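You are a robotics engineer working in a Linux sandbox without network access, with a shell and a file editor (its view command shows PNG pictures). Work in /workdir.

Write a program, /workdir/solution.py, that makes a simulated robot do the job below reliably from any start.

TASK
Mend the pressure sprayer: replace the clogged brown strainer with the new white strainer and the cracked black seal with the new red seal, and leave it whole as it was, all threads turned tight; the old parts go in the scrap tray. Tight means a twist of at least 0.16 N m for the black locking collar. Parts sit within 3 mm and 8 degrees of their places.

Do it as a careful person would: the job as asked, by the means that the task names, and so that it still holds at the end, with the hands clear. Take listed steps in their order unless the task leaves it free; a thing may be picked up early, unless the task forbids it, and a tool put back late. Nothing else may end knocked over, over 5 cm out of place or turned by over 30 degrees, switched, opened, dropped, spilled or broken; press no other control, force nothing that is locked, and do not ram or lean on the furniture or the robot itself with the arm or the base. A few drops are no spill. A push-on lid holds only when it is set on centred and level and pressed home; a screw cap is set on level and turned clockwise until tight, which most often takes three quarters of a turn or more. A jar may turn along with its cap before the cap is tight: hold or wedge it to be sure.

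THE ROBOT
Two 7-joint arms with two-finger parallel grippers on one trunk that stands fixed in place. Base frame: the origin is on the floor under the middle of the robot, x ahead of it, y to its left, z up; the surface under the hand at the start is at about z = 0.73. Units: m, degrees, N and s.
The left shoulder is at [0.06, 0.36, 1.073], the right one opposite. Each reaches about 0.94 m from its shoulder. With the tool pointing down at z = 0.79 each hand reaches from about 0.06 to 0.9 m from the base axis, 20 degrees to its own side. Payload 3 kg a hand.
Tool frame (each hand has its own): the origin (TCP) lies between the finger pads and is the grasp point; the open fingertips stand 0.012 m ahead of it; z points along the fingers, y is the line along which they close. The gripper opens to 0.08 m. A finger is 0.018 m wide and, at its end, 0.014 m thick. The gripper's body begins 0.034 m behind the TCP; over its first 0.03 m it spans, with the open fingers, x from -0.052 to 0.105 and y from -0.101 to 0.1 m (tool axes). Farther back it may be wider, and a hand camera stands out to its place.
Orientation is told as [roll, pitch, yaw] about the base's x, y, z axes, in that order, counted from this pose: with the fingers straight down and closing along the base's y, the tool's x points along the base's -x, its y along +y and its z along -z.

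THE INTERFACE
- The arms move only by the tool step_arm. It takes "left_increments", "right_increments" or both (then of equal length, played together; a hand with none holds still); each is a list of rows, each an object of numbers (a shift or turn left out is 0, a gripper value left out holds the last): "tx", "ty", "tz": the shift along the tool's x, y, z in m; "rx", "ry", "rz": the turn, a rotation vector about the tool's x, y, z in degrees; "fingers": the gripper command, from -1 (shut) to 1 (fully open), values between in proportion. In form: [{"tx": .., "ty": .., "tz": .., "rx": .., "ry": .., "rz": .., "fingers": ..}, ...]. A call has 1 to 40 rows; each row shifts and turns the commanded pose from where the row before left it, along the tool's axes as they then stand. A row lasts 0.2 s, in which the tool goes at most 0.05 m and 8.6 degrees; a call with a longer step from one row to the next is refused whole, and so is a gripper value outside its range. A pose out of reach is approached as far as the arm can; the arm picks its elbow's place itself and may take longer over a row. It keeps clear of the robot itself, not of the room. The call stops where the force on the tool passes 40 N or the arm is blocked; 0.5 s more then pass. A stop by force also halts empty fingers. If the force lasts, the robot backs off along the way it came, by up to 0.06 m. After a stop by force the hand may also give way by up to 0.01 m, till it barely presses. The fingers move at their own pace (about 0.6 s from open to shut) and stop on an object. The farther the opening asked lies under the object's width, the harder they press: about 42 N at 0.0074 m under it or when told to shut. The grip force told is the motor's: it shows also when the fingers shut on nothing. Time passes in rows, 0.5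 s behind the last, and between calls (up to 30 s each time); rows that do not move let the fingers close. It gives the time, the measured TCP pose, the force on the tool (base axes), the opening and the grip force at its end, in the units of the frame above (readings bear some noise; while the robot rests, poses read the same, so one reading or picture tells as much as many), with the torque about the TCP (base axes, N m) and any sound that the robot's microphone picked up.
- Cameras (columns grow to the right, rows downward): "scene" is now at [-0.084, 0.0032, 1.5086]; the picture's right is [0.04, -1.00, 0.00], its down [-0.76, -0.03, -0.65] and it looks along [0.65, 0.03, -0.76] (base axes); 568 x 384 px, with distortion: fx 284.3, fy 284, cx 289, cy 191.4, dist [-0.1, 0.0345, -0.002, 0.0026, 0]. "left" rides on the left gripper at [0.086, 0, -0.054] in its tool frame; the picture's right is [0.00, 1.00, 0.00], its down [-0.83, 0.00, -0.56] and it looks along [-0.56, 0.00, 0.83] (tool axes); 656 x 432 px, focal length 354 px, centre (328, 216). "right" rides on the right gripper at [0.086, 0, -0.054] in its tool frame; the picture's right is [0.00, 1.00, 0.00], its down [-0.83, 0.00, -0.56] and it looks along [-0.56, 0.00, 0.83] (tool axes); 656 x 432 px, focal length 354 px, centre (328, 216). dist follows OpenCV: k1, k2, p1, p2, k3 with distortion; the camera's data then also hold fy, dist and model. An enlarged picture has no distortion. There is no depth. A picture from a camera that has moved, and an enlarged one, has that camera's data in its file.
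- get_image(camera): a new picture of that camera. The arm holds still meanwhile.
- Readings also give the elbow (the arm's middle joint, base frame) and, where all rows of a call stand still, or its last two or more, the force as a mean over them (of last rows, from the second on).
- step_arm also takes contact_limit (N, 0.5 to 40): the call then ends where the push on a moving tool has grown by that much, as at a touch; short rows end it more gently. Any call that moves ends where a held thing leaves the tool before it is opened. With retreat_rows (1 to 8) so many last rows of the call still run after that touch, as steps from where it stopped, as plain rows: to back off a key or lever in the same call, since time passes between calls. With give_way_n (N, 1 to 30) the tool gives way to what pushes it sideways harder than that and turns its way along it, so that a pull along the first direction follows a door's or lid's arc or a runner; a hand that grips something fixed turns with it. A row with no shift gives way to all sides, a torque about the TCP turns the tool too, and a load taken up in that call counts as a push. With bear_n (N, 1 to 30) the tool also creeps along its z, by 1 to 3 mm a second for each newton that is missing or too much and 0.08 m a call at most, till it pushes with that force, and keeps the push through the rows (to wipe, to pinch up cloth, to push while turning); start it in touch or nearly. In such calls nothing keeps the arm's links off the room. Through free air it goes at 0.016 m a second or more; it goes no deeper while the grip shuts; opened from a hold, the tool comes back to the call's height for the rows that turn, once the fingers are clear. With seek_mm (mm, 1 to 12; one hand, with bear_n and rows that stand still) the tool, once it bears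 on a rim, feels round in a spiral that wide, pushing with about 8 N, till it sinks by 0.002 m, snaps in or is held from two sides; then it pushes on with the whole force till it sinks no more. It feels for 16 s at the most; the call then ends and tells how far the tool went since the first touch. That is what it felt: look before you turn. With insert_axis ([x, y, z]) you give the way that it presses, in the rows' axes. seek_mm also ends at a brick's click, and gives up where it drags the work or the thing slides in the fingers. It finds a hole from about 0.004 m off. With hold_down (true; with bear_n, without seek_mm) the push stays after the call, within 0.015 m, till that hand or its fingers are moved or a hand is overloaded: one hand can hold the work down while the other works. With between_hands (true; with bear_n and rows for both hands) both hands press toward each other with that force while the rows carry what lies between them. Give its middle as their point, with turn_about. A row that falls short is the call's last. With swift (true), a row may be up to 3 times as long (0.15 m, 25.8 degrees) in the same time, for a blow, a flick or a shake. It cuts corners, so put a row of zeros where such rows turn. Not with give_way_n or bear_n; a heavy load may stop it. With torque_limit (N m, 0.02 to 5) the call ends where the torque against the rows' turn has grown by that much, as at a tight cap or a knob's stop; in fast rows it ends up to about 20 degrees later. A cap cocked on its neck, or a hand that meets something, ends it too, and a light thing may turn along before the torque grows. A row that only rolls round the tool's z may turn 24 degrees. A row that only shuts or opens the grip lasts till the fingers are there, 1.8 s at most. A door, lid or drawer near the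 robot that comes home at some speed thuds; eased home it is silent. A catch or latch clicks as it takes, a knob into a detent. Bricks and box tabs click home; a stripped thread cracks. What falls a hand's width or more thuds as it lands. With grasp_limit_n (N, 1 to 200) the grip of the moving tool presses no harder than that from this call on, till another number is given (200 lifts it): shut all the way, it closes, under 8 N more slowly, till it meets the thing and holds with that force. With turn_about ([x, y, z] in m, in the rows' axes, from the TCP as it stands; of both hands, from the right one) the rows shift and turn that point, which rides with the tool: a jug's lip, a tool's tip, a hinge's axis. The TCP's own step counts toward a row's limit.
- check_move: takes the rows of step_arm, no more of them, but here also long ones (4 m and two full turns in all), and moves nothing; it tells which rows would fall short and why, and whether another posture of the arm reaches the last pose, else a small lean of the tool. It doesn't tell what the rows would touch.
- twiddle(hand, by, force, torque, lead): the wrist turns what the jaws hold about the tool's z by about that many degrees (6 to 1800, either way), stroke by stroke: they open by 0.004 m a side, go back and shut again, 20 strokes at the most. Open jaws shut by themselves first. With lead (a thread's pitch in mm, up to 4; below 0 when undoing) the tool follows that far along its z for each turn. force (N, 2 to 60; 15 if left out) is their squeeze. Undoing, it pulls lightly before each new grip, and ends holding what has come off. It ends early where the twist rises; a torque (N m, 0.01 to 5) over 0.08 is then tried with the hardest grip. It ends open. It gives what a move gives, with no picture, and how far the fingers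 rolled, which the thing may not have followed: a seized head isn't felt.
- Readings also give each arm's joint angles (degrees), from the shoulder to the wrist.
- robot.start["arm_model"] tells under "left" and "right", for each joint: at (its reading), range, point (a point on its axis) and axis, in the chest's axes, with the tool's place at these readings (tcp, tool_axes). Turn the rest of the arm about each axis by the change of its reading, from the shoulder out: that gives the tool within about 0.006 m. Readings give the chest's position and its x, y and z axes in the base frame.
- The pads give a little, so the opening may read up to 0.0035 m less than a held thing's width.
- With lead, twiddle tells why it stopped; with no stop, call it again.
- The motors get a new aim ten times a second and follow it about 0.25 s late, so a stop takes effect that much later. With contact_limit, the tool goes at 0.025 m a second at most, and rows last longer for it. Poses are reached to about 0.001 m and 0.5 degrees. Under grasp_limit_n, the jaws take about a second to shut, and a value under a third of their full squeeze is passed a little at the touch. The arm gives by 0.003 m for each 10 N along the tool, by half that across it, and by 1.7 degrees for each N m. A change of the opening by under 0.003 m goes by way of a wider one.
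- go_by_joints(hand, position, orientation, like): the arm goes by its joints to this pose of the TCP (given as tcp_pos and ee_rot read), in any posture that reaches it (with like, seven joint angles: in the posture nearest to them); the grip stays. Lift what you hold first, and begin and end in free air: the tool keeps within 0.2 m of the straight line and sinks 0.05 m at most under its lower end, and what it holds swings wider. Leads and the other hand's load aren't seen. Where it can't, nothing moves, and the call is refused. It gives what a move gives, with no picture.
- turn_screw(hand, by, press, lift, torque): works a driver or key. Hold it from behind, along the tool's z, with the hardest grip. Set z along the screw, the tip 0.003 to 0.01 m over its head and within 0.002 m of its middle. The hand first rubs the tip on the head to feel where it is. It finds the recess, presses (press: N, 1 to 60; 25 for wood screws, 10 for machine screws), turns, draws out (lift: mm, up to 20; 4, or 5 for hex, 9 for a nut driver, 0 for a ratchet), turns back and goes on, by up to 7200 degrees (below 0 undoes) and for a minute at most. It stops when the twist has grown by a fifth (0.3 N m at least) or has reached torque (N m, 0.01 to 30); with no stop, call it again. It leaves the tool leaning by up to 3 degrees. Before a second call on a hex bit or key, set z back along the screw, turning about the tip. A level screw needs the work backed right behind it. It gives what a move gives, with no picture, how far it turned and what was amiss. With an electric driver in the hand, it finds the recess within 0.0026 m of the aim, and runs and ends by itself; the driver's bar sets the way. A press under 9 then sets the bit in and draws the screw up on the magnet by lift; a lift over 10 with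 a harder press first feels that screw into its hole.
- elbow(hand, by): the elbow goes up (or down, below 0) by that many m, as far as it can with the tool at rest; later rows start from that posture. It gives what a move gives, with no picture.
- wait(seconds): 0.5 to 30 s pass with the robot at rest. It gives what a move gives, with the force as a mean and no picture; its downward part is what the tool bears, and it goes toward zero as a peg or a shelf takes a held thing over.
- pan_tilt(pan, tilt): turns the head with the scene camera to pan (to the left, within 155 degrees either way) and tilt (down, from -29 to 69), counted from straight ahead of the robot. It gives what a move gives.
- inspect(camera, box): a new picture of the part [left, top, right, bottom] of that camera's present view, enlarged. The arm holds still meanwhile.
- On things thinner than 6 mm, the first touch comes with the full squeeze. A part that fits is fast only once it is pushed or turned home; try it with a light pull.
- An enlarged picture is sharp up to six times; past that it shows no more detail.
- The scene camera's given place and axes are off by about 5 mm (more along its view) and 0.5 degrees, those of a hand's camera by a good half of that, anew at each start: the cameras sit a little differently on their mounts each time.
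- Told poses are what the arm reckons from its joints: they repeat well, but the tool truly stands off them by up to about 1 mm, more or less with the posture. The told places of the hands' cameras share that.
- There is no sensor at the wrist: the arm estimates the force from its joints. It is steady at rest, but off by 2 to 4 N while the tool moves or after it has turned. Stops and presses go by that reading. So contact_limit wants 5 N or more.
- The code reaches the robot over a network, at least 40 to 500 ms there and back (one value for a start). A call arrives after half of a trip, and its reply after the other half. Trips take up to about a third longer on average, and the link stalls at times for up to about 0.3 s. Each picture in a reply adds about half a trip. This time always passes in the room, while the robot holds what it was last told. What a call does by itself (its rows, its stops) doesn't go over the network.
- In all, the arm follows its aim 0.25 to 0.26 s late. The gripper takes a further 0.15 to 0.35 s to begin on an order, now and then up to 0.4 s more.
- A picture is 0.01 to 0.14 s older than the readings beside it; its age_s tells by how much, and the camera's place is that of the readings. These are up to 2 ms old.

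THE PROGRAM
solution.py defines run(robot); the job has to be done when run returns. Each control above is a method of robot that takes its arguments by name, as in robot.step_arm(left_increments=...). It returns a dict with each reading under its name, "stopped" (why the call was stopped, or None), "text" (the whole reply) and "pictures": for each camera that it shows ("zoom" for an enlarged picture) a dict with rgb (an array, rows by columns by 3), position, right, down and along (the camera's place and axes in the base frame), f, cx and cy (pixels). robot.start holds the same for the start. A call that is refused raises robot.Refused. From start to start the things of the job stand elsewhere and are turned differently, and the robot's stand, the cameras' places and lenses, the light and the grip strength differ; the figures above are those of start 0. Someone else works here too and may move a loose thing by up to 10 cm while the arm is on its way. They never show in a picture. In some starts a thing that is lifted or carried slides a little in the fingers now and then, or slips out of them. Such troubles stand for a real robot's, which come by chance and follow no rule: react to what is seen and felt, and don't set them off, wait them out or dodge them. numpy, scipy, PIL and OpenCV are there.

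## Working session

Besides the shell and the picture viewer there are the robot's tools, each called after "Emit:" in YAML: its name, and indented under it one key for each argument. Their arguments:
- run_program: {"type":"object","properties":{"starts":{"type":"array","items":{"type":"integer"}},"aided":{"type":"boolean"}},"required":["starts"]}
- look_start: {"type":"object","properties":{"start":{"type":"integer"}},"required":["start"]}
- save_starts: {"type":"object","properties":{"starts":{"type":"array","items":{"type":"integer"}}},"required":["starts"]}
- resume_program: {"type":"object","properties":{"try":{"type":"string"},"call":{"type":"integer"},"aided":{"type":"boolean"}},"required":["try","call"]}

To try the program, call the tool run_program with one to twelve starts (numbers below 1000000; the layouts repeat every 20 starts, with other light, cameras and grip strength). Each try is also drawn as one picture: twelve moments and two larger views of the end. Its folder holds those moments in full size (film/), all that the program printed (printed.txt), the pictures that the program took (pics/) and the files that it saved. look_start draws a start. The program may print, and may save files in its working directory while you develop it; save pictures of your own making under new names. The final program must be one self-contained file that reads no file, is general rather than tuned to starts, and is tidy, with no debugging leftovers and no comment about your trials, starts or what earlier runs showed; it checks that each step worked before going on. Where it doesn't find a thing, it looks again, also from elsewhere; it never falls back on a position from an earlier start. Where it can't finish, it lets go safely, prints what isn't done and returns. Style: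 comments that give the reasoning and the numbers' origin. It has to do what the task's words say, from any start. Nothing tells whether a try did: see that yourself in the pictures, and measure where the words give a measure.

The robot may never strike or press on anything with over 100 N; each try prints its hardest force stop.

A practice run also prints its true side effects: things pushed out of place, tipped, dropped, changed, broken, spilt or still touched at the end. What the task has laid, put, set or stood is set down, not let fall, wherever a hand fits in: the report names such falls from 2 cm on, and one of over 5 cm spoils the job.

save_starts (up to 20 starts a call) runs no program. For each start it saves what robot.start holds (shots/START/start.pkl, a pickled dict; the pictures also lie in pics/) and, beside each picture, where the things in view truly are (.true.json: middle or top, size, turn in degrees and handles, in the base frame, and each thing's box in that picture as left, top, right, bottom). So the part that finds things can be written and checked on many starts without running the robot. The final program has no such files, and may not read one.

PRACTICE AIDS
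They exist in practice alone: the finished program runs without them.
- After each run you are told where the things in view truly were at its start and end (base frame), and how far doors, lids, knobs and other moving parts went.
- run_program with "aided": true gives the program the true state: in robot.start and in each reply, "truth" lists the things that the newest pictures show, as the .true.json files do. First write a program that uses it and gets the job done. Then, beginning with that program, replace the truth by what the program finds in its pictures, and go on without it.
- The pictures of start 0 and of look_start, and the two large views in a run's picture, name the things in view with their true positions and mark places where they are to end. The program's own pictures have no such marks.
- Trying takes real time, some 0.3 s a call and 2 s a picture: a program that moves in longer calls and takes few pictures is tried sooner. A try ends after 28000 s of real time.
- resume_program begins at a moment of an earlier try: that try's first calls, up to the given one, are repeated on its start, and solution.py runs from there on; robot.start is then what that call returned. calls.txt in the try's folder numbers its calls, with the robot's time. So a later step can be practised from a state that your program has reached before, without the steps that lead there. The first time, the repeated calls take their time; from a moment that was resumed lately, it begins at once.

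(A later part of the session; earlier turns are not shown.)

```bash
cd /workdir && cat src/d_hands.py
```

```text
# ---------------------------------------------------------------------------- the robot

FINGERS_DOWN = np.diag([-1.0, 1.0, -1.0])
FINGERTIP = 12 * MM             # ahead of the TCP
PAD = 9 * MM                    # half a side of the square pads, which end at the fingertips
PALM = 34 * MM                  # behind the TCP
WIDE_OPEN = 80 * MM
PLAY = 9 * MM                   # of each open finger beside a part: three times the error of a look from afar
WHOLE = 10.0                    # a picture's size that asks for the camera's whole view


class Trouble(Exception):
    """A step cannot be finished."""


class Mishap(Exception):
    """A try at a step went wrong, and another may work."""


def tool_axes(yaw):
    return spin(UP, yaw) @ FINGERS_DOWN


def turnings(pose):
    """A pose turned all round its own axis, in steps of 15 degrees."""
    return [Pose(pose.foot, pose.axes @ spin(UP, turn)) for turn in range(0, 360, 15)]


def grip_at(height, lean):
    """The tool's pose in a part's axes, with the pads' middle at a height; at lean 0 it comes from the top."""
    axes = spin(Y, lean) @ FINGERS_DOWN
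    return Pose(UP * height - axes[:, 2] * (FINGERTIP - PAD), axes)


def top_grip(tips, lean):
    """The same, given by the height that the pads' lowest corner reaches."""
    return grip_at(tips + PAD * (np.cos(np.radians(lean)) + abs(np.sin(np.radians(lean)))), lean)


def gripped(tool, pose):
    """A part's pose in the tool's axes once the closing fingers have squared and centred it."""
    grip = tool.inverse() @ pose
    between = grip.at(-grip.foot @ grip.up)
    return grip.turned(swing(grip.up, grip.up * (X + UP)), between).shifted(-between * Y)


def opening(radius, play=PLAY):
    """The opening that leaves so much play on each side of a part."""
    return min(2 * (radius + play), WIDE_OPEN)


def hand_boxes(width):
    """The hand as boxes in the tool's axes: four for the fingers, then body, camera, its plug and wrist."""
    half = width / MM / 2
    finger = [[(-9.5, half, -6), (9.5, half + 14, 12)], [(-11, half, -34), (11, half + 25, -6)]]
    mirrored = [[(a[0], -b[1], a[2]), (b[0], -a[1], b[2])] for a, b in finger]
    return np.array(finger + mirrored + [
        [(-23, -102, -60), (23, 102, -34)], [(-32, -102, -110), (32, 102, -60)], [(23, -15, -100), (106, 15, -40)],
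        [(-52, -22, -98), (-23, 22, -52)], [(-48, -48, -260), (48, 48, -110)]]) * MM


@functools.lru_cache(maxsize=None)
def hand_points(width):
    boxes = hand_boxes(width)
    return np.vstack([box_points(boxes[:4], 7 * MM), box_points(boxes[4:], 15 * MM)])


def enlarge(robot, name, whole, point, size):
    """A picture `size` m high around a point of a camera's whole view; enlarged ones have no distortion."""
    limits = np.array(whole.rgb.shape[1::-1], float)
    half = np.clip(size * whole.scale(point) / limits[1], 1 / 6, 1) * limits / 2    # sharp up to six times
    middle = np.clip(whole.project(point), half, limits - half)
    box = [round(float(v)) for v in np.r_[middle - half, middle + half]]
    return robot.inspect(camera=name, box=box)["pictures"]["zoom"]


class Head:
    """The scene camera. It is off by some 15 mm at the table, so it only tells the hands where to look."""

    def __init__(self, robot):
        self.robot = robot
        self.whole = View(robot.start["pictures"]["scene"])
        self.green = USUAL_GREEN

    def turn(self, pan, tilt):
        self.robot.pan_tilt(pan=pan, tilt=tilt)
        self.whole = View(self.robot.get_image(camera="scene")["pictures"]["scene"])

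    def look(self, point, size):
        return View(enlarge(self.robot, "scene", self.whole, point, size), green=self.green)


class Arm:
    """An arm's joints, by the robot's own model.

    Left to itself the arm lets its elbow wander from move to move, as far as the wall. So for each
    long move the posture is worked out here, with the elbow straight up (the third joint at 0).
    """

    RADIUS = 52 * MM            # of the forearm

    def __init__(self, start, name, tool):
        model = start["arm_model"][name]
        chest = Pose(start["chest position"], np.transpose(start["chest axes"]))
        self.first_joints, self.first_tool = np.array(model["at"]), tool
        self.points, self.axes = chest.to_world(np.array(model["point"])), model["axis"] @ chest.axes.T
        self.bounds = np.transpose(model["range"]) + [[6], [-6]]
        self.bounds[0, 1] = -62             # with the upper arm farther back, any swing throws the elbow wide
        self.bounds[0, 3] = 40              # off the stretched elbow, where short moves need wide swings
        # Toward the wrist the forearm bends to the robot's middle, along the sixth joint's axis.
        inward = -self.axes[5] * np.sign(self.axes[5, 1] * self.points[0, 1])
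        bend = np.array([(0, 0), (40, 0), (80, 0), (70, 60), (50, 120), (0, 180)]) * MM
        self.balls = self.points[5] + bend @ [inward, unit(self.points[3] - self.points[5])]
        self.wall = -np.inf                 # its y, once the board is found

    def links(self, joints):
        """How the chest and each link stand against the start."""
        turns = Rotation.from_rotvec(self.axes * (joints - self.first_joints)[:, None], degrees=True).as_matrix()
        links = [Pose(np.zeros(3))]
        for turn, point in zip(turns, self.points):
            links.append(links[-1] @ Pose(point - turn @ point, turn))
        return links

    def forearm(self, joints):
        """The middles of the balls that make up the forearm's front half."""
        return self.links(joints)[5].to_world(self.balls)

    def wall_gap(self, links):
        """The room between the wall and the elbow, which is 0.11 m in radius."""
        return links[3].to_world(self.points[3])[1] - self.wall - 0.11

    def posture(self, pose, guess):
        """The joint angles for a tool pose with the elbow 40 mm off the wall, or None."""
        def misses(joints):
            links = self.links(joints)
            tool = links[-1] @ self.first_tool
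            return np.r_[(tool.foot - pose.foot) / (5 * MM), rotvec(tool.axes @ pose.axes.T),
                         min(self.wall_gap(links) - 0.04, 0) / (5 * MM), 0.05 * joints[2]]

        guess = np.clip(guess, *self.bounds)
        joints = guess + least_squares(lambda change: misses(guess + change), np.zeros(7), x_scale=15,
                                       bounds=self.bounds - guess, method="dogbox", max_nfev=20).x
        return joints if np.abs(misses(joints)[:-1]).max() < 0.3 and abs(joints[2]) < 35 else None


class Hand:
    """One arm with its gripper and camera.

    `aim` is the commanded pose and `pose` the measured one; `part` is what it holds, and `grip`
    that part's pose in the tool's axes. `offset` makes up for this arm's error of reckoning.
    """

    def __init__(self, robot, name):
        self.robot, self.name = robot, name
        self.side = 1 if name == "left" else -1
        self.offset = np.zeros(3)
        self.part = self.grip = None
        self.read(robot.start)
        self.aim, self.held_width = self.pose, 0.0
        self.barred = []                    # places that the wrist could not be brought to
        self.arm = Arm(robot.start, name, self.pose)
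        self.shoulder = self.arm.points[1]
        self.lens = robot.start["pictures"][name]
        self.mount = self.pose.inverse() @ camera_of(self.lens)
        self.green = USUAL_GREEN
        # Out of the other arm's way and of the scene camera's sight of the board.
        self.home = Pose(self.shoulder + [0.27, 0.01 * self.side, 0.09], tool_axes(-60 * self.side))

    def read(self, reply):
        turn = Rotation.from_euler("xyz", reply[self.name + "_ee_rot"], degrees=True).as_matrix()
        self.pose = Pose(reply[self.name + "_tcp_pos"] + self.offset, turn @ FINGERS_DOWN)
        self.width, self.joints = reply[self.name + "_gripper_width"], reply[self.name + "_joint angles"]
        self.stopped = reply["stopped"] or ""
        return reply

    def bearing(self, point):
        """The yaw at which the camera is on the shoulder's side of a point."""
        reach = point - self.shoulder
        return np.degrees(np.arctan2(reach[1], reach[0]))

    def easy_yaw(self, point):
        """The yaw at which the last joint (-209 to 119 degrees, mirrored on the left) is mid-range."""
        return self.bearing(point) - 45 * self.side

    def angles(self, pose):
        """A pose's tilt and yaw, counted so that no way between two poses crosses the last joint's stop."""
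        tilt = swing(-UP, pose.up)
        easy = self.easy_yaw(pose.foot)
        yaw = rotvec(tilt.T @ pose.axes @ FINGERS_DOWN)[2]
        return np.r_[rotvec(tilt)[:2], (yaw - easy + 180) % 360 - 180 + easy]

    def between(self, start, goal, share):
        """The pose at a share of the straight way from one pose to another."""
        *tilt, yaw = (1 - share) * self.angles(start) + share * self.angles(goal)
        tilt = Rotation.from_rotvec([*tilt, 0], degrees=True).as_matrix()
        return Pose((1 - share) * start.foot + share * goal.foot, tilt @ tool_axes(yaw))

    def twist(self, pose):
        """About how far the last joint is from mid-range at a pose."""
        return abs(self.angles(pose)[2] - self.easy_yaw(pose.foot))

    def roll_to(self, pose):
        return abs(self.angles(pose)[2] - self.angles(self.aim)[2])

    def wrist(self, pose):
        """The wrist's middle: by the arm's model 0.207 m behind the TCP and 0.088 m to the shoulder's side."""
        behind = pose.at(-0.207)
        inward = self.shoulder - behind
        return behind + 0.088 * unit(inward - pose.up * (inward @ pose.up))

    def may_reach(self, pose):
        """A quick guess whether the hand can come down to a pose.

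        Upper arm and forearm span 0.21 to 0.72 m, and the last joint has 164 degrees each way.
        """
        span = self.wrist(pose) - self.shoulder
        least = at_height(span, max(span[2], 0))        # on its way down the wrist passes the shoulder
        return np.linalg.norm(least) > 0.24 and np.linalg.norm(span) < 0.705 and self.twist(pose) < 145

    def posture(self, pose):
        """The joints for a pose, sought from those of a hand that points down; the left arm's are mirrored."""
        bearing, yaw = -self.side * self.bearing(pose.foot), -self.side * self.angles(pose)[2]
        return self.arm.posture(pose, [bearing, 0, 0, 110, 0, 70, bearing - yaw])

    def goes_easily(self, poses):
        """Whether the arm can go straight through poses with its elbow up; on such a way it cannot mind the wall."""
        postures = (self.posture(self.between(start, goal, share))
                    for start, goal in zip(poses, poses[1:]) for share in np.linspace(0, 1, 5))
        return all(joints is not None and abs(joints[2]) < 10 for joints in postures)

    def fly(self, goal):
        """Go through free air. Where the elbow would swing to the wall, the hand goes by way of a place farther out."""
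        joints = self.posture(goal)
        path = [] if joints is None else np.linspace(self.joints, joints, 9)
        if any(self.arm.wall_gap(self.arm.links(joints)) < 0.028 for joints in path):
            outward = unit(at_height(self.aim.foot + goal.foot - 2 * self.shoulder, 0))
            place = at_height(self.shoulder + 0.55 * outward, self.home.foot[2])
            self.move_joints(Pose(place, tool_axes(self.easy_yaw(place))))
        self.move_joints(goal)

    def move_joints(self, goal):
        """Go by the joints, into the posture with the elbow up; straight, if that is refused."""
        joints = self.posture(goal)
        if joints is None:
            raise Mishap(f"the {self.name} arm does not reach that far")
        orientation = Rotation.from_matrix(goal.axes @ FINGERS_DOWN).as_euler("xyz", degrees=True)
        try:
            self.read(self.robot.go_by_joints(hand=self.name, position=(goal.foot - self.offset).tolist(),
                                              orientation=orientation.tolist(), like=joints.tolist()))
            arrived = not self.stopped
            self.aim = goal if arrived else self.pose
            self.mind_part()
        except self.robot.Refused:
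            arrived = self.move(goal)
        if not arrived:
            self.barred.append(self.wrist(goal))
            raise Mishap(f"the {self.name} arm was held up on its way")

    def rows(self, poses, pace, turn=8.4, roll=20):
        """The rows from the aim through the poses, each of `pace` m and `turn` (rolling: `roll`) degrees at most."""
        rows, last = [], self.aim
        for goal in poses:
            start, way, change = last, goal.foot - last.foot, self.angles(goal) - self.angles(last)
            only_rolls = np.allclose(np.r_[change[:2], np.cross(way, goal.up)], 0) and np.linalg.norm(way) < PITCH
            turned = np.linalg.norm(change[:2]) + abs(change[2])
            count = int(np.ceil(max(np.linalg.norm(way) / pace, turned / (roll if only_rolls else turn)) - 1e-6))
            for share in np.arange(1, count + 1) / max(count, 1):
                pose = self.between(start, goal, share)
                step = last.inverse() @ pose
                numbers = np.round(np.r_[step.foot, rotvec(step.axes)], 7).tolist()
                rows.append(dict(zip(("tx", "ty", "tz", "rx", "ry", "rz"), numbers)))
                last = pose
        return rows

    def play(self, rows, **options):
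        """Run rows; False if they were stopped or fell short."""
        for first in range(0, len(rows), 40):
            increments = {self.name + "_increments": rows[first:first + 40]}
            try:
                reply = self.read(self.robot.step_arm(**increments, **options))
            except self.robot.Refused as refusal:
                raise Mishap(f"a move of the {self.name} hand was refused") from refusal
            if self.stopped or "out of reach" in reply["text"]:
                return False
        return True

    def move(self, *poses, pace=0.045, roll=20, **options):
        """Go straight from pose to pose; False if the hand did not get there."""
        start = self.aim
        arrived = self.play(self.rows(poses, pace, roll=roll), **options)
        self.aim = poses[-1] if arrived else self.pose
        if not arrived and "row's line" in self.stopped:        # a touch leaves the aim on its line
            way = unit(poses[-1].foot - start.foot)
            self.aim = start.shifted(way * (way @ (self.pose.foot - start.foot)))
        self.mind_part()
        return arrived

    def go(self, *poses, **options):
        """A move that has to arrive."""
        if not self.move(*poses, **options):
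            raise Mishap(f"the {self.name} hand was held up on its way")

    def feel(self, way, limit=8, slow=6 * MM):
        """Shift until a touch; gives the length left over. The last `slow` m go at 10 mm a second.

        The limit in N is about twice the error of the force reading on the move.
        """
        goal = self.aim.shifted(way)
        length = np.linalg.norm(way)
        if length <= slow or self.move(goal.shifted(-unit(way) * slow), pace=5 * MM, contact_limit=limit):
            self.move(goal, pace=2 * MM, contact_limit=limit)
        return unit(way) @ (goal.foot - self.pose.foot)

    def rest(self, seconds=0.5):
        """Let the arm settle. Counting the next move from where it truly is takes out the servos' lag."""
        self.read(self.robot.wait(seconds=seconds))
        self.aim = self.pose
        self.mind_part()

    def mind_part(self):
        """Notice a slip. The fingers then open, as they may have closed on something else."""
        if self.part and ("left the tool" in self.stopped or self.width < self.held_width - 12 * MM):
            part, self.part = self.part, None
            part.lost_at = self.pose.foot
            self.open(self.held_width + 6 * MM)
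            raise Mishap(f"the {part.name} slipped out of the fingers")

    def open(self, width=WIDE_OPEN):
        self.play([{"fingers": 2 * min(float(width) / WIDE_OPEN, 1.0) - 1}])

    def shut(self, radius, squeeze=25):
        """Close the fingers; False unless they stop at that radius (the pads give up to 3.5 mm).

        The squeeze in N spares the thin plastic, and still holds against the push of a touch.
        """
        self.play([{"fingers": -1}], grasp_limit_n=squeeze)
        return -4 * MM < self.width - 2 * radius < 3 * MM

    def hold(self, part, pose):
        """Note that the fingers hold a part, which is at that pose now."""
        self.part, self.grip, self.held_width = part, gripped(self.pose, pose), self.width
        part.pose, part.taken = None, True

    def release(self):
        """Let go of the part where it is."""
        self.part.pose, self.part = self.pose @ self.grip, None
        self.open(self.width + 14 * MM)

    def resting(self, axes, spot):
        """The tool's pose nearest to `axes` in which the held part would rest on a spot."""
        shape, up = self.part.shape, axes @ self.grip.up
        axes = swing(up, max(self.part.rests, key=lambda rest: rest @ up)) @ axes
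        held = Pose(np.zeros(3), axes) @ self.grip
        lowest = min(shape.lowest(held), lowest_corner(hand_boxes(self.width), axes))
        return Pose(spot - at_height(held.to_world(shape.middle), lowest), axes)

    def look(self, point, size):
        """An enlarged view around a point. The camera is placed by the tool's pose and the calibrated mount."""
        self.rest()
        camera = self.pose @ self.mount
        fingers = [(self.pose, low - MM, high + MM) for low, high in hand_boxes(self.width)[:4]]
        return View(enlarge(self.robot, self.name, View(self.lens, camera), point, size), camera, fingers, self.green)

    def check_grip(self, view, others=()):
        """Measure the held part anew: it may have slid down, or pivoted between the pads."""
        shape, held = self.part.shape, self.pose @ self.grip
        poses = [held.turned(spin(self.pose.axes[:, 1], a), self.pose.foot) for a in range(-15, 16, 3)]
        shifts = lattice((8 * MM, 0, 8 * MM), MM) @ self.pose.axes.T - 5 * MM * self.pose.up * self.pose.up[2]
        _, held = best_match([view], shape, poses, shifts, 0.7 * MM, others)
        fit = Fit([view], shape, held, (2 * MM, 0.5 * MM, 2 * MM), 3, others, axes=self.pose.axes)
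        if fit.share > FOUND:
            self.grip = self.pose.inverse() @ fit.pose
```

```bash
cd /workdir && sed -n 1,450p src/f_job.py
```

```text
# ---------------------------------------------------------------------------- finding things

TABLE = 0.73                    # about; the calibration finds the true height
TRIES = 8                       # at any one step
STANDOFF = 0.045                # from so far off a grasp the camera sees the part past the fingers
CARRY, CREEP = 0.025, 0.012     # m a row: with a load, and close beside things


class Scout:
    """Moves the hands about the work place and finds things with the cameras."""

    def __init__(self, robot, parts):
        self.head, self.left, self.right = Head(robot), Hand(robot, "left"), Hand(robot, "right")
        self.bench = Bench(Pose(UP * (TABLE + BOARD_THICKNESS)), parts)     # as yet only its height is known
        self.setbacks = 0                   # in the present step

    def other(self, hand):
        return self.left if hand is self.right else self.right

    def nearer_hand(self, point):
        return min(self.left, self.right, key=lambda hand: apart(hand.shoulder, point))

    def may_take(self, hand, pose):
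        """Whether a pose seems in reach, with the hand (0.11 m in radius) off trunk, wall and parked hand."""
        other, body = self.other(hand), np.array([pose.at(-0.07), hand.wrist(pose)])
        parked = np.array([other.home.at(-0.12), other.wrist(other.home)])
        return (hand.may_reach(pose) and pose.foot[0] > 0.2
                and self.bench.board.to_local(body)[:, 1].min() > WALL + 0.15
                and np.linalg.norm(body - parked[:, None], axis=2).min() > 0.26
                and all(apart(body[1], place) > 0.04 for place in hand.barred))

    def clear_height(self, hand, pose, straight=False):
        """How high a pose must be to clear all things; over the board a load has only the sprayer to clear."""
        bench, level = self.bench, Pose(np.zeros(3), pose.axes)
        under = tallest = bench.board.foot[2] + TALLEST
        if straight and bench.on_board(pose.foot, -0.04):
            under = max([bench.neck.foot[2]] + [p.pose.foot[2] + p.shape.height for p in bench.stack()])
        fingers, body = (lowest_corner(boxes, pose.axes) for boxes in np.split(hand_boxes(WIDE_OPEN), [4]))
        load = hand.part.shape.lowest(level @ hand.grip) if hand.part else 0.0
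        return max(under - min(load, fingers), tallest - body) + 0.02

    def crossing(self, hand, goal, straight=False):
        """The poses over the hand and over a goal between which the way is clear."""
        height = max(self.clear_height(hand, pose, straight) for pose in (hand.aim, goal))
        return [Pose(at_height(pose.foot, max(pose.foot[2], height)), pose.axes) for pose in (hand.aim, goal)]

    def reaches(self, hand, goal, room=None):
        """Whether the arm can come down to a pose without flipping its wrist, and with room for the forearm."""
        low = hand.posture(goal)
        if low is None or room and room.clearance(hand.arm.forearm(low)) < Arm.RADIUS + 6 * MM:
            return False
        high = hand.posture(self.crossing(hand, goal)[1])
        return high is not None and abs(high[4] - low[4]) < 60

    def low_way(self, hand, goal):
        """The poses by which a load can be carried straight and low to over a goal, or None."""
        risen, above = self.crossing(hand, goal, straight=True)
        is_ring = hand.part.shape in (SEAL, COLLAR)
        for places in (self.bench.detour(risen.foot, above.foot) if is_ring else [], []):
            way = [hand.between(risen, above, share) for share in np.linspace(0, 1, len(places) + 2)]
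            for pose, place in zip(way[1:], places):
                pose.foot[:2] = place[:2]
            if hand.goes_easily(way):
                return way
        return None

    def transit(self, hand, goal):
        """Up, across and down. A load that keeps its attitude is carried low and slowly."""
        way = hand.part and angle(hand.aim.up, goal.up) < 30 and self.low_way(hand, goal)
        if way:
            hand.go(*way, goal, pace=CARRY)
        else:
            risen, above = self.crossing(hand, goal)
            hand.go(risen)
            hand.fly(above)
            hand.go(goal)

    def park(self, hand):
        if np.linalg.norm(hand.aim.foot - hand.home.foot) > 0.02:
            self.transit(hand, hand.home)

    def travel(self, hand, goal):
        self.park(self.other(hand))
        self.transit(hand, goal)

    def look_down(self, hand, point, aside=np.zeros(3)):
        """Aim the hand's camera at a point from 0.45 m over the board, as near to `aside` of it as the arm gets."""
        place = at_height(point + aside, self.bench.board.foot[2] + 0.45)
        easy = at_height(hand.shoulder + [0.42, -0.2 * hand.side, 0], place[2])     # at half the arm's reach
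        for eye in np.linspace(place, easy, 10, endpoint=False):
            # The camera looks 34 degrees off the tool's axis, so the tool leans nearly as far the other way.
            attitudes = [swing(-UP, point - eye) @ tool_axes(yaw) @ spin(Y, 30) for yaw in range(0, 360, 15)]
            poses = [Pose(eye - axes @ hand.mount.foot, axes) for axes in attitudes]
            poses = [pose for pose in poses if angle(pose.up, -UP) < 36 and self.may_take(hand, pose)]
            for pose in sorted(poses, key=hand.roll_to):
                if self.reaches(hand, pose):
                    self.travel(hand, pose)
                    return

    def survey(self, hand, centre, without=None):
        """The free room around a point. Each view leaves shadows and glare, so it takes three; nine after a setback."""
        views, sides = [], [(0.09, 180), (0.09, 300), (0.09, 60)]
        for distance, side in sides + [(0.25, side) for side in range(90, 450, 60) if self.setbacks]:
            self.look_down(hand, centre, distance * spin(UP, side) @ X)
            views.append(hand.look(centre, WHOLE))
            hand.green = views[-1].green = self.bench.green_in(views[-1])
        for part in self.bench.parts:
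            if part.see_through and part not in self.bench.stack() + [without, self.left.part, self.right.part]:
                self.bench.see_loose(views, part)
        return Room(self.bench, views, centre, without)

    def find_sprayer(self):
        """Find the sprayer by its yellow knob; the true one, unlike its pictures, has the board around it."""
        bench, rise = self.bench, NECK_HEIGHT + HEAD_SEAT
        knob_height = bench.board.foot[2] + rise + HEAD.height - 9 * MM         # of its middle
        for pan in (None, 30, -30):
            if pan:
                self.head.turn(pan, 48)
            view = self.head.look(self.head.whole.on_plane(self.head.whole.centre, TABLE)[0], 1.0)
            _, _, sizes, middles = cv2.connectedComponentsWithStats(np.uint8(view.mask("yellow")))
            found = []
            for knob in view.on_plane(middles[1:][sizes[1:, 4] > 10], knob_height):
                guess = Pose(at_height(knob, bench.board.foot[2] + rise))
                score, head = best_match([view], HEAD, [guess], lattice((0.02, 0.02, 0), 2 * MM), 2 * MM)
                boards = [Pose(head.at(-rise), spin(UP, yaw)) for yaw in range(-45, 46)]
                framed, board = best_match([view], BOARD, boards, lattice((9 * MM, 9 * MM, 0), 3 * MM), 3 * MM)
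                found.append((score + framed, head, board))
            for _, head, board in best_first(found)[:3]:
                close = self.head.look(head.to_world(HEAD.middle), 0.2)
                score, head = best_match([close], HEAD, [head], lattice((6 * MM, 6 * MM, 0), MM), MM)
                if score > 0.35:
                    board = Fit([view], BOARD, board, 5 * MM, (0, 0, 2), reach=4 * MM).pose
                    bench.board = Pose(head.at(-rise), board.axes)
                    self.head.green = bench.green_in(view)
                    bench.see_leaflet(view)
                    return
        raise Trouble("the sprayer was not found")

    def calibrate(self, hand):
        """Find how the hand's camera truly sits, and give the sprayer's head as this arm reckons it.

        Half a turn of the hand shows the error across the tool, a lean that along it, and a far
        view that of the camera's axes.
        """
        head = self.bench.neck.shifted(UP * HEAD_SEAT)
        yaw = hand.bearing(head.foot)
        sights = []
        for turn, lean, place in ((0, 0, (0.05, 0, -0.17)), (0, 0, (0, 0, -0.075)),
                                  (180, 0, (0, 0, -0.075)), (60, -38, (0, 0, -0.095))):
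            middle = head.to_world(HEAD.middle)
            axes = tool_axes(yaw - hand.side * (turn - 20)) @ spin(Y, lean)
            self.travel(hand, Pose(middle + axes @ place, axes))
            view = hand.look(middle, 0.11 if sights else 0.16)
            reach = 0.014 if sights else 0.04       # over twice the error of this camera, or of the scene camera
            shifts = lattice((reach, reach, 0.01), 2 * MM) @ view.camera.axes.T
            fit = Fit([view], HEAD, best_match([view], HEAD, [head], shifts, 1.2 * MM)[1], 0.01, 0)
            if fit.share < FOUND:
                raise Mishap(f"the {hand.name} camera does not see the sprayer")
            if not sights:
                head = fit.pose
                hand.green = self.bench.green_in(hand.look(middle, WHOLE))
            sure = np.linalg.inv(np.linalg.inv(fit.weight) + np.eye(3) * (0.2 * MM) ** 2)     # with the arm's own noise
            sights.append((hand.pose, view.camera.to_local(fit.pose.to_world(HEAD.middle)), np.linalg.cholesky(sure).T))

        def mount(x):
            return hand.mount @ Pose(x[:3], Rotation.from_rotvec(x[3:6]).as_matrix())

        def misses(x):
            seen = [weight @ ((tool @ mount(x)).to_world(point) - x[6:]) for tool, point, weight in sights]
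            return np.concatenate(seen + [x[:3] / (4 * MM), x[3:6] / np.radians(0.25)])      # the mount's stated errors

        x = least_squares(misses, np.r_[np.zeros(6), head.to_world(HEAD.middle)], x_scale=MM).x
        if np.abs(misses(x)).max() > 8:
            raise Mishap(f"the {hand.name} camera's views of the sprayer disagree")
        hand.mount = mount(x)
        return x[6:] - HEAD.middle

    def get_bearings(self):
        """Find the sprayer, and make both arms agree on where it is."""
        self.park(self.left)
        self.park(self.right)
        self.find_sprayer()
        self.left.arm.wall = self.right.arm.wall = self.bench.board.foot[1] + WALL
        main = self.nearer_hand(self.bench.neck.foot)
        second = self.calibrate(self.other(main))
        self.bench.board.foot = second - UP * (NECK_HEIGHT + HEAD_SEAT)
        difference = self.calibrate(main) - second
        self.bench.board.foot += difference
        self.other(main).offset += difference
        self.other(main).aim = self.other(main).aim.shifted(difference)

    def find_tray(self):
        """Find the tray from above: where it was, or else over either half of the board."""
        bench, hand = self.bench, self.nearer_hand(self.bench.neck.foot)
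        halves = [bench.board.to_world(np.array([x, y, 0])) for x in (-0.05, 0.05) for y in (-0.18, 0.18)]
        for place in ([bench.tray.foot] if bench.tray else []) + halves:
            self.look_down(hand, place)
            if bench.see_tray(hand.look(place, 0.3 if bench.tray else 0.45)):
                return
        raise Trouble("the scrap tray was not found")

    def guesses(self, part):
        """Where a part may be: where it was or fell, where the scene camera has it, then where the hands see it."""
        bench, doubtful = self.bench, []
        last, part.pose = part.pose, None
        if last:
            yield last
        if part.lost_at is not None:
            yield Pose(at_height(part.lost_at, bench.floor(part.lost_at)))
        for camera, x, y in ([(self.head, 0.05, y) for y in (-0.25, 0.25)]
                             + [(None, x, y) for x in (0.13, -0.1) for y in (-0.05, -0.35, 0.25)]):
            place = bench.board.to_world(np.array([x, y, 0]))
            if camera:
                self.park(self.left)
                self.park(self.right)
                view = camera.look(place, 0.46)
            else:
                hand = self.nearer_hand(place)
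                self.look_down(hand, place)
                view = hand.look(place, WHOLE)
            view.green = bench.green_in(view)
            for attitudes in (part.attitudes[:1], part.attitudes[1:]):
                found = bench.spot(view, part, attitudes)
                yield from [pose for score, pose in found[:3] if score > 0.5]
                doubtful += found
        yield from [pose for score, pose in best_first(doubtful)[:25] if score > CHANCE]

    def look_for(self, hand, part, guess):
        """A part's pose at or around a guess, or None. Two views have to agree on it.

        From above little hides it; from the side, past the tank rather than over it, its tilt shows.
        """
        bench, middle = self.bench, guess.to_world(part.shape.middle)

        def shown(view, near, reach):
            return recognise([view], part, near, reach, (10, 20), bench.solids(), either_end=True, wary=True)

        self.look_down(hand, middle)
        above = hand.look(middle, 0.24)
        seen = shown(above, guess, (0.02, 0.02, 0))
        for _, near in [] if seen else bench.spot(above, part, part.attitudes)[:3]:
            seen = seen or shown(above, near, (4 * MM, 4 * MM, 0))
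        if not seen:
            return None
        middle = seen.to_world(part.shape.middle)
        aside = 0.24 * unit(np.cross(UP, middle - bench.neck.foot))
        aside *= np.sign(aside @ (hand.shoulder - middle))
        for turn in (0, 180, 90, 270):
            self.look_down(hand, middle, spin(UP, turn) @ aside)
            side = hand.look(middle, 0.15)
            pose = shown(side, seen, (6 * MM, 6 * MM, 0.012))
            if pose:
                depths = np.arange(-15, 16)[:, None] * MM * unit(middle - side.camera.foot)
                _, pose = best_match([above, side], part.shape, [pose], depths, MM, bench.solids())
                fit = Fit([above, side], part.shape, pose, 3 * MM, 3, bench.solids(), grade=0.4 * MM)
                skin = fit.pose.to_world(part.skin)
                sunk = max(bench.floor(skin).min() - skin[:, 2].min(), 0)
                if fit.share > SURE and sunk < 8 * MM:      # the tray's bright corners mirror rings under the floor
                    return fit.pose.shifted(UP * sunk)
        return None

    def find(self, part):
        """Find a loose part; gives the hand that saw it."""
        tried = []
        for guess in self.guesses(part):
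            middle = guess.to_world(part.shape.middle)
            if all(np.linalg.norm(middle - place) > 0.03 for place in tried):
                tried.append(middle)
                hand = self.nearer_hand(middle)
                part.pose = self.look_for(hand, part, guess)
                if part.pose:
                    return hand
        raise Mishap(f"the {part.name} was not found")


# ---------------------------------------------------------------------------- handling parts

class Handler(Scout):
    """Picks parts up, passes them from hand to hand and puts them down."""

    def choose(self, hand, room, options, suits):
        """The best of options (cost, tool pose, points in the tool's axes, ...) that the arm reaches.

        Clearance counts up to 15 mm, less the cost; 2 mm is the least that the survey can vouch for.
        After setbacks chance has a say, so that what went wrong is not just done again.
        """
        ranked, chance = [], np.random.default_rng(self.setbacks)
        for option in options:
            cost, pose, points = option[:3]
            clearance = min(room.clearance(pose.to_world(points)), room.clearance(hand.wrist(pose)[None]) - Arm.RADIUS)
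            if clearance > 2 * MM and self.may_take(hand, pose):
                cost += MM * (0.01 * hand.twist(pose) + max(self.setbacks - 1, 0) * chance.random())
                ranked.append((min(clearance, 15 * MM) - cost, option))
        ranked = (option for _, option in best_first(ranked) if suits(option))
        return next((o for o in itertools.islice(ranked, 300) if self.reaches(hand, o[1], room)), None)

    def grasps(self, part):
        """The ways to take a loose part, as (cost, tool pose, the hand's points, radius held, opening).

        The cost is the clearance that it takes to make up for a grip that is not plain, upright and centred.
        Past 58 degrees of tilt the hand's body would be on the table before the fingers.
        """
        up = part.pose.up
        frame = Pose(part.pose.foot, swing(UP, up) @ spin(UP, np.degrees(np.arctan2(up[1], up[0]))))     # y is level
        grips = [(0.25 * MM * abs(lean) + 0.8 * abs(off), top_grip(part.deep, lean).shifted(X * off), part.bands[-1])
                 for lean in range(-25, 26, 5) for off in (-4 * MM, 0, 4 * MM)]
        leans = range(0, 360, 5 if part.shape is SEAL else 10)      # so low a thing leaves the hand few ways
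        grips += [(10 * MM, grip_at(height, lean), band) for band in part.bands for lean in leans
                  for height in np.linspace(*band[:2], 2 * round((band[1] - band[0]) / 0.014) + 1)[1::2]]
        fine = part.shape.skin(spacing=2 * MM)          # no flange may come under the pads
        grips = [g for g in grips if box_distance(hand_boxes(2 * g[2][2] + 4 * MM), g[1].to_local(fine)) > 1.5 * MM]
        # In a tight place the fingers open less, or come askew to a lying part and turn it as they close.
        openings = [(PLAY, 0), (4 * MM, 0)] + [(0.55 * MM * abs(a), a) for a in (-40, -20, 20, 40) if abs(up[2]) < 0.5]
        skin = frame.to_world(part.skin)
        for turned, (cost, grip, (low, high, radius)) in itertools.product(turnings(frame), grips):
            square = turned @ grip
            tilt = angle(square.up, -UP)
            for play, skew in openings if tilt < 58 else ():
                pose, width = square.turned(spin(UP, skew), square.foot), opening(radius, play)
                points = pose.to_world(np.vstack([hand_points(width), hand_points(2 * radius)]))
                rise = max(0.0, (self.bench.floor(points) - points[:, 2]).max() + 2 * MM)
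                pose = pose.shifted(UP * rise)
                # Raised off the floor, the pads still have to lie on 3 mm of the part's widest line.
                line = pose.to_local(frame.at(np.arange(low + MM / 2, high, MM)[:, None]))
                on_pads = np.abs(line[:, ::2] - [0, FINGERTIP - PAD]).max(axis=1) < PAD - MM / 2
                if on_pads.sum() >= 3 and box_distance(hand_boxes(width), pose.to_local(skin)) > 3 * MM:
                    awkward = rise + 0.1 * MM * tilt + abs(play - PLAY) + 8 * MM * self.bench.roofed(points)
                    yield cost + awkward, pose, hand_points(width), radius, width

    def way_out(self, room, part, pose, width):
        """A shift from a grasp to the open sky, along which the hand can come in and leave with the part; or None."""
        skin, points = part.pose.to_world(part.skin), pose.to_world(hand_points(width))
        load, touching = (pose @ gripped(pose, part.pose)).to_world(part.skin), min(room.clearance(skin), 0) - MM
        ways = [UP, -pose.up] + [spin(UP, side) @ unit([2, 0, 1]) for side in range(0, 360, 20)]
        for length, way in itertools.product((STANDOFF, 0.08, 0.12), ways):
            if not self.bench.roofed(np.vstack([load, points]) + length * way) and all(
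                    room.clearance(points + shift) > MM and room.clearance(load + shift) > touching
                    and box_distance(hand_boxes(width), pose.to_local(skin - shift)) > MM
                    for shift in np.arange(length, 0, -0.01)[:, None] * way):
                return length * way
        return None

    def meetings(self, giver, part, grip, radius):
        """Poses (giver's, taker's) in which the other hand can take a part by its top, the easiest first."""
        taker, giving = self.other(giver), grip.inverse()
        points = giving.to_world(np.vstack([hand_points(2 * radius), hand_points(opening(radius))]))
        boxes = np.vstack([hand_boxes(2 * part.rim)[:4], hand_boxes(opening(part.rim))])
        takes = turnings(top_grip(part.deep, 0))
        takes = [(min(box_distance(boxes, take.to_local(points)), 0.01), take) for take in takes]

        def strain(hand, pose):         # 1 is about the limit; easiest is to point half down, half at the other hand
            return max(angle(pose.up, [0.2, -hand.side, -1]) / 55, hand.twist(pose) / 140)

        # Between the shoulders and over the board, high enough for a hand on its side to clear all things.
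        place = np.array([max(self.bench.neck.foot[0] - 0.08, 0.5), 0.02, self.bench.board.foot[2] + TALLEST + 0.1])
        found = []
        for tilt, aside, roll in itertools.product(range(0, 91, 15), (-25, 0, 25), range(0, 360, 15)):
            axes = spin(UP, aside) @ spin(X, -taker.side * tilt) @ spin(UP, roll)
            pose = Pose(place - axes @ part.shape.middle, axes)
            effort = strain(giver, pose @ giving)
            for gap, take in takes if effort < 1 else ():
                if gap > 3 * MM and strain(taker, pose @ take) < 1:
                    found.append((effort ** 2 + strain(taker, pose @ take) ** 2 - 50 * gap, pose @ giving, pose @ take))
        return [pair for _, *pair in sorted(found, key=lambda item: item[0])]

    def plan_grasp(self, part, room, to_fit):
        """The hand, its pose, the radius held and the opening.

        A part to be fitted is taken by its top, or else so as to suit a handover, or else anyhow.
        """
        nearer, grasps = self.nearer_hand(part.pose.foot), list(self.grasps(part))
        for choosy, hand in itertools.product((True, False) if to_fit else (False,), (nearer, self.other(nearer))):
            def suits(option):
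                _, pose, _, radius, width = option
                grip = gripped(pose, part.pose)
                return (self.way_out(room, part, pose, width) is not None
                        and (not choosy or from_top(grip) or self.meetings(hand, part, grip, radius)))
            choice = self.choose(hand, room, grasps, suits)
            if choice:
                return hand, choice[1], *choice[3:]
        raise Mishap(f"no hand can get at the {part.name}")

    def pick_up(self, part, to_fit):
        """Find a loose part and take it; gives the hand that holds it."""
        hand = self.find(part)
        room = self.survey(hand, part.pose.to_world(part.shape.middle), part)
        for _ in range(4):
            hand, pose, radius, width = self.plan_grasp(part, room, to_fit)
            way = self.way_out(room, part, pose, width)
            hand.open(width)
            self.travel(hand, pose.shifted(way))
            try:
                self.take(hand, part, pose, unit(way), radius)
            finally:
                hand.go(Pose(pose.foot + way, hand.aim.axes), pace=CARRY)
            if hand.part:
                return hand
        raise Mishap(f"the {part.name} does not lie still")

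    def take(self, hand, part, pose, way, radius):
        """Close in on a part and grip it, unless a last look from close by calls for a new plan."""
        planned, width = part.pose, hand.width
        hand.go(pose.shifted(way * STANDOFF), pace=CREEP)
        close = hand.look(planned.to_world(part.shape.middle), part.shape.height + 0.07)
        seen = recognise([close], part, planned, [8 * MM] * 3, (8, 16), self.bench.solids(part), either_end=True)
        if not seen:
            raise Mishap(f"the {part.name} is no longer where it was")
        part.pose = seen
        held_at = UP * planned.to_local(pose.foot)[2]
        correction = seen.to_world(held_at) - planned.to_world(held_at)
        if np.linalg.norm(correction) > 5 * MM or angle(seen.up, planned.up) > 4:
            return
        pose = pose.turned(swing(planned.up, seen.up), pose.foot).shifted(np.maximum(correction, [-1, -1, -MM]))
        hand.go(pose.shifted(way * 0.04))
        if hand.feel(-way * 0.04, slow=0) > 4 * MM or not hand.shut(radius):
            hand.open(width)
            raise Mishap(f"the fingers did not close on the {part.name}")
        hand.hold(part, seen)

    def hand_over(self, giver):
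        """Let the other hand take the held part by its top; gives that hand, or None if they cannot meet."""
        taker, part = self.other(giver), giver.part
        for give, take in self.meetings(giver, part, giver.grip, giver.held_width / 2)[:60:3]:
            ready = take.shifted(-take.up * 0.1)
            if self.reaches(giver, give) and self.reaches(taker, ready) and self.reaches(taker, take):
                break
        else:
            return None
        self.travel(giver, give)
        taker.open(opening(part.rim))
        taker.fly(ready)
        taker.go(take.shifted(-take.up * 0.04))
        planned = give @ giver.grip
        view = taker.look(planned.to_world(part.shape.middle), part.shape.height + 0.06)
        giver.rest()
        view.blinds += [(giver.pose, low, high) for low, high in hand_boxes(giver.width)]
        seen = recognise([view], part, planned, [0.01] * 3, (8, 16)) or planned
        take = Pose(seen.foot, swing(planned.up, seen.up) @ planned.axes) @ planned.inverse() @ take
        taker.go(take.shifted(-take.up * 0.03))
        taken = taker.feel(take.up * 0.03, slow=0) < 4 * MM and taker.shut(part.rim)
        if taken:
            giver.release()
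            taker.hold(part, seen)
        else:
            taker.open(opening(part.rim))
        free = giver if taken else taker
        free.go(free.aim.shifted(-free.aim.up * 0.08))
        free.fly(free.home)
        return taker if taken else None
```

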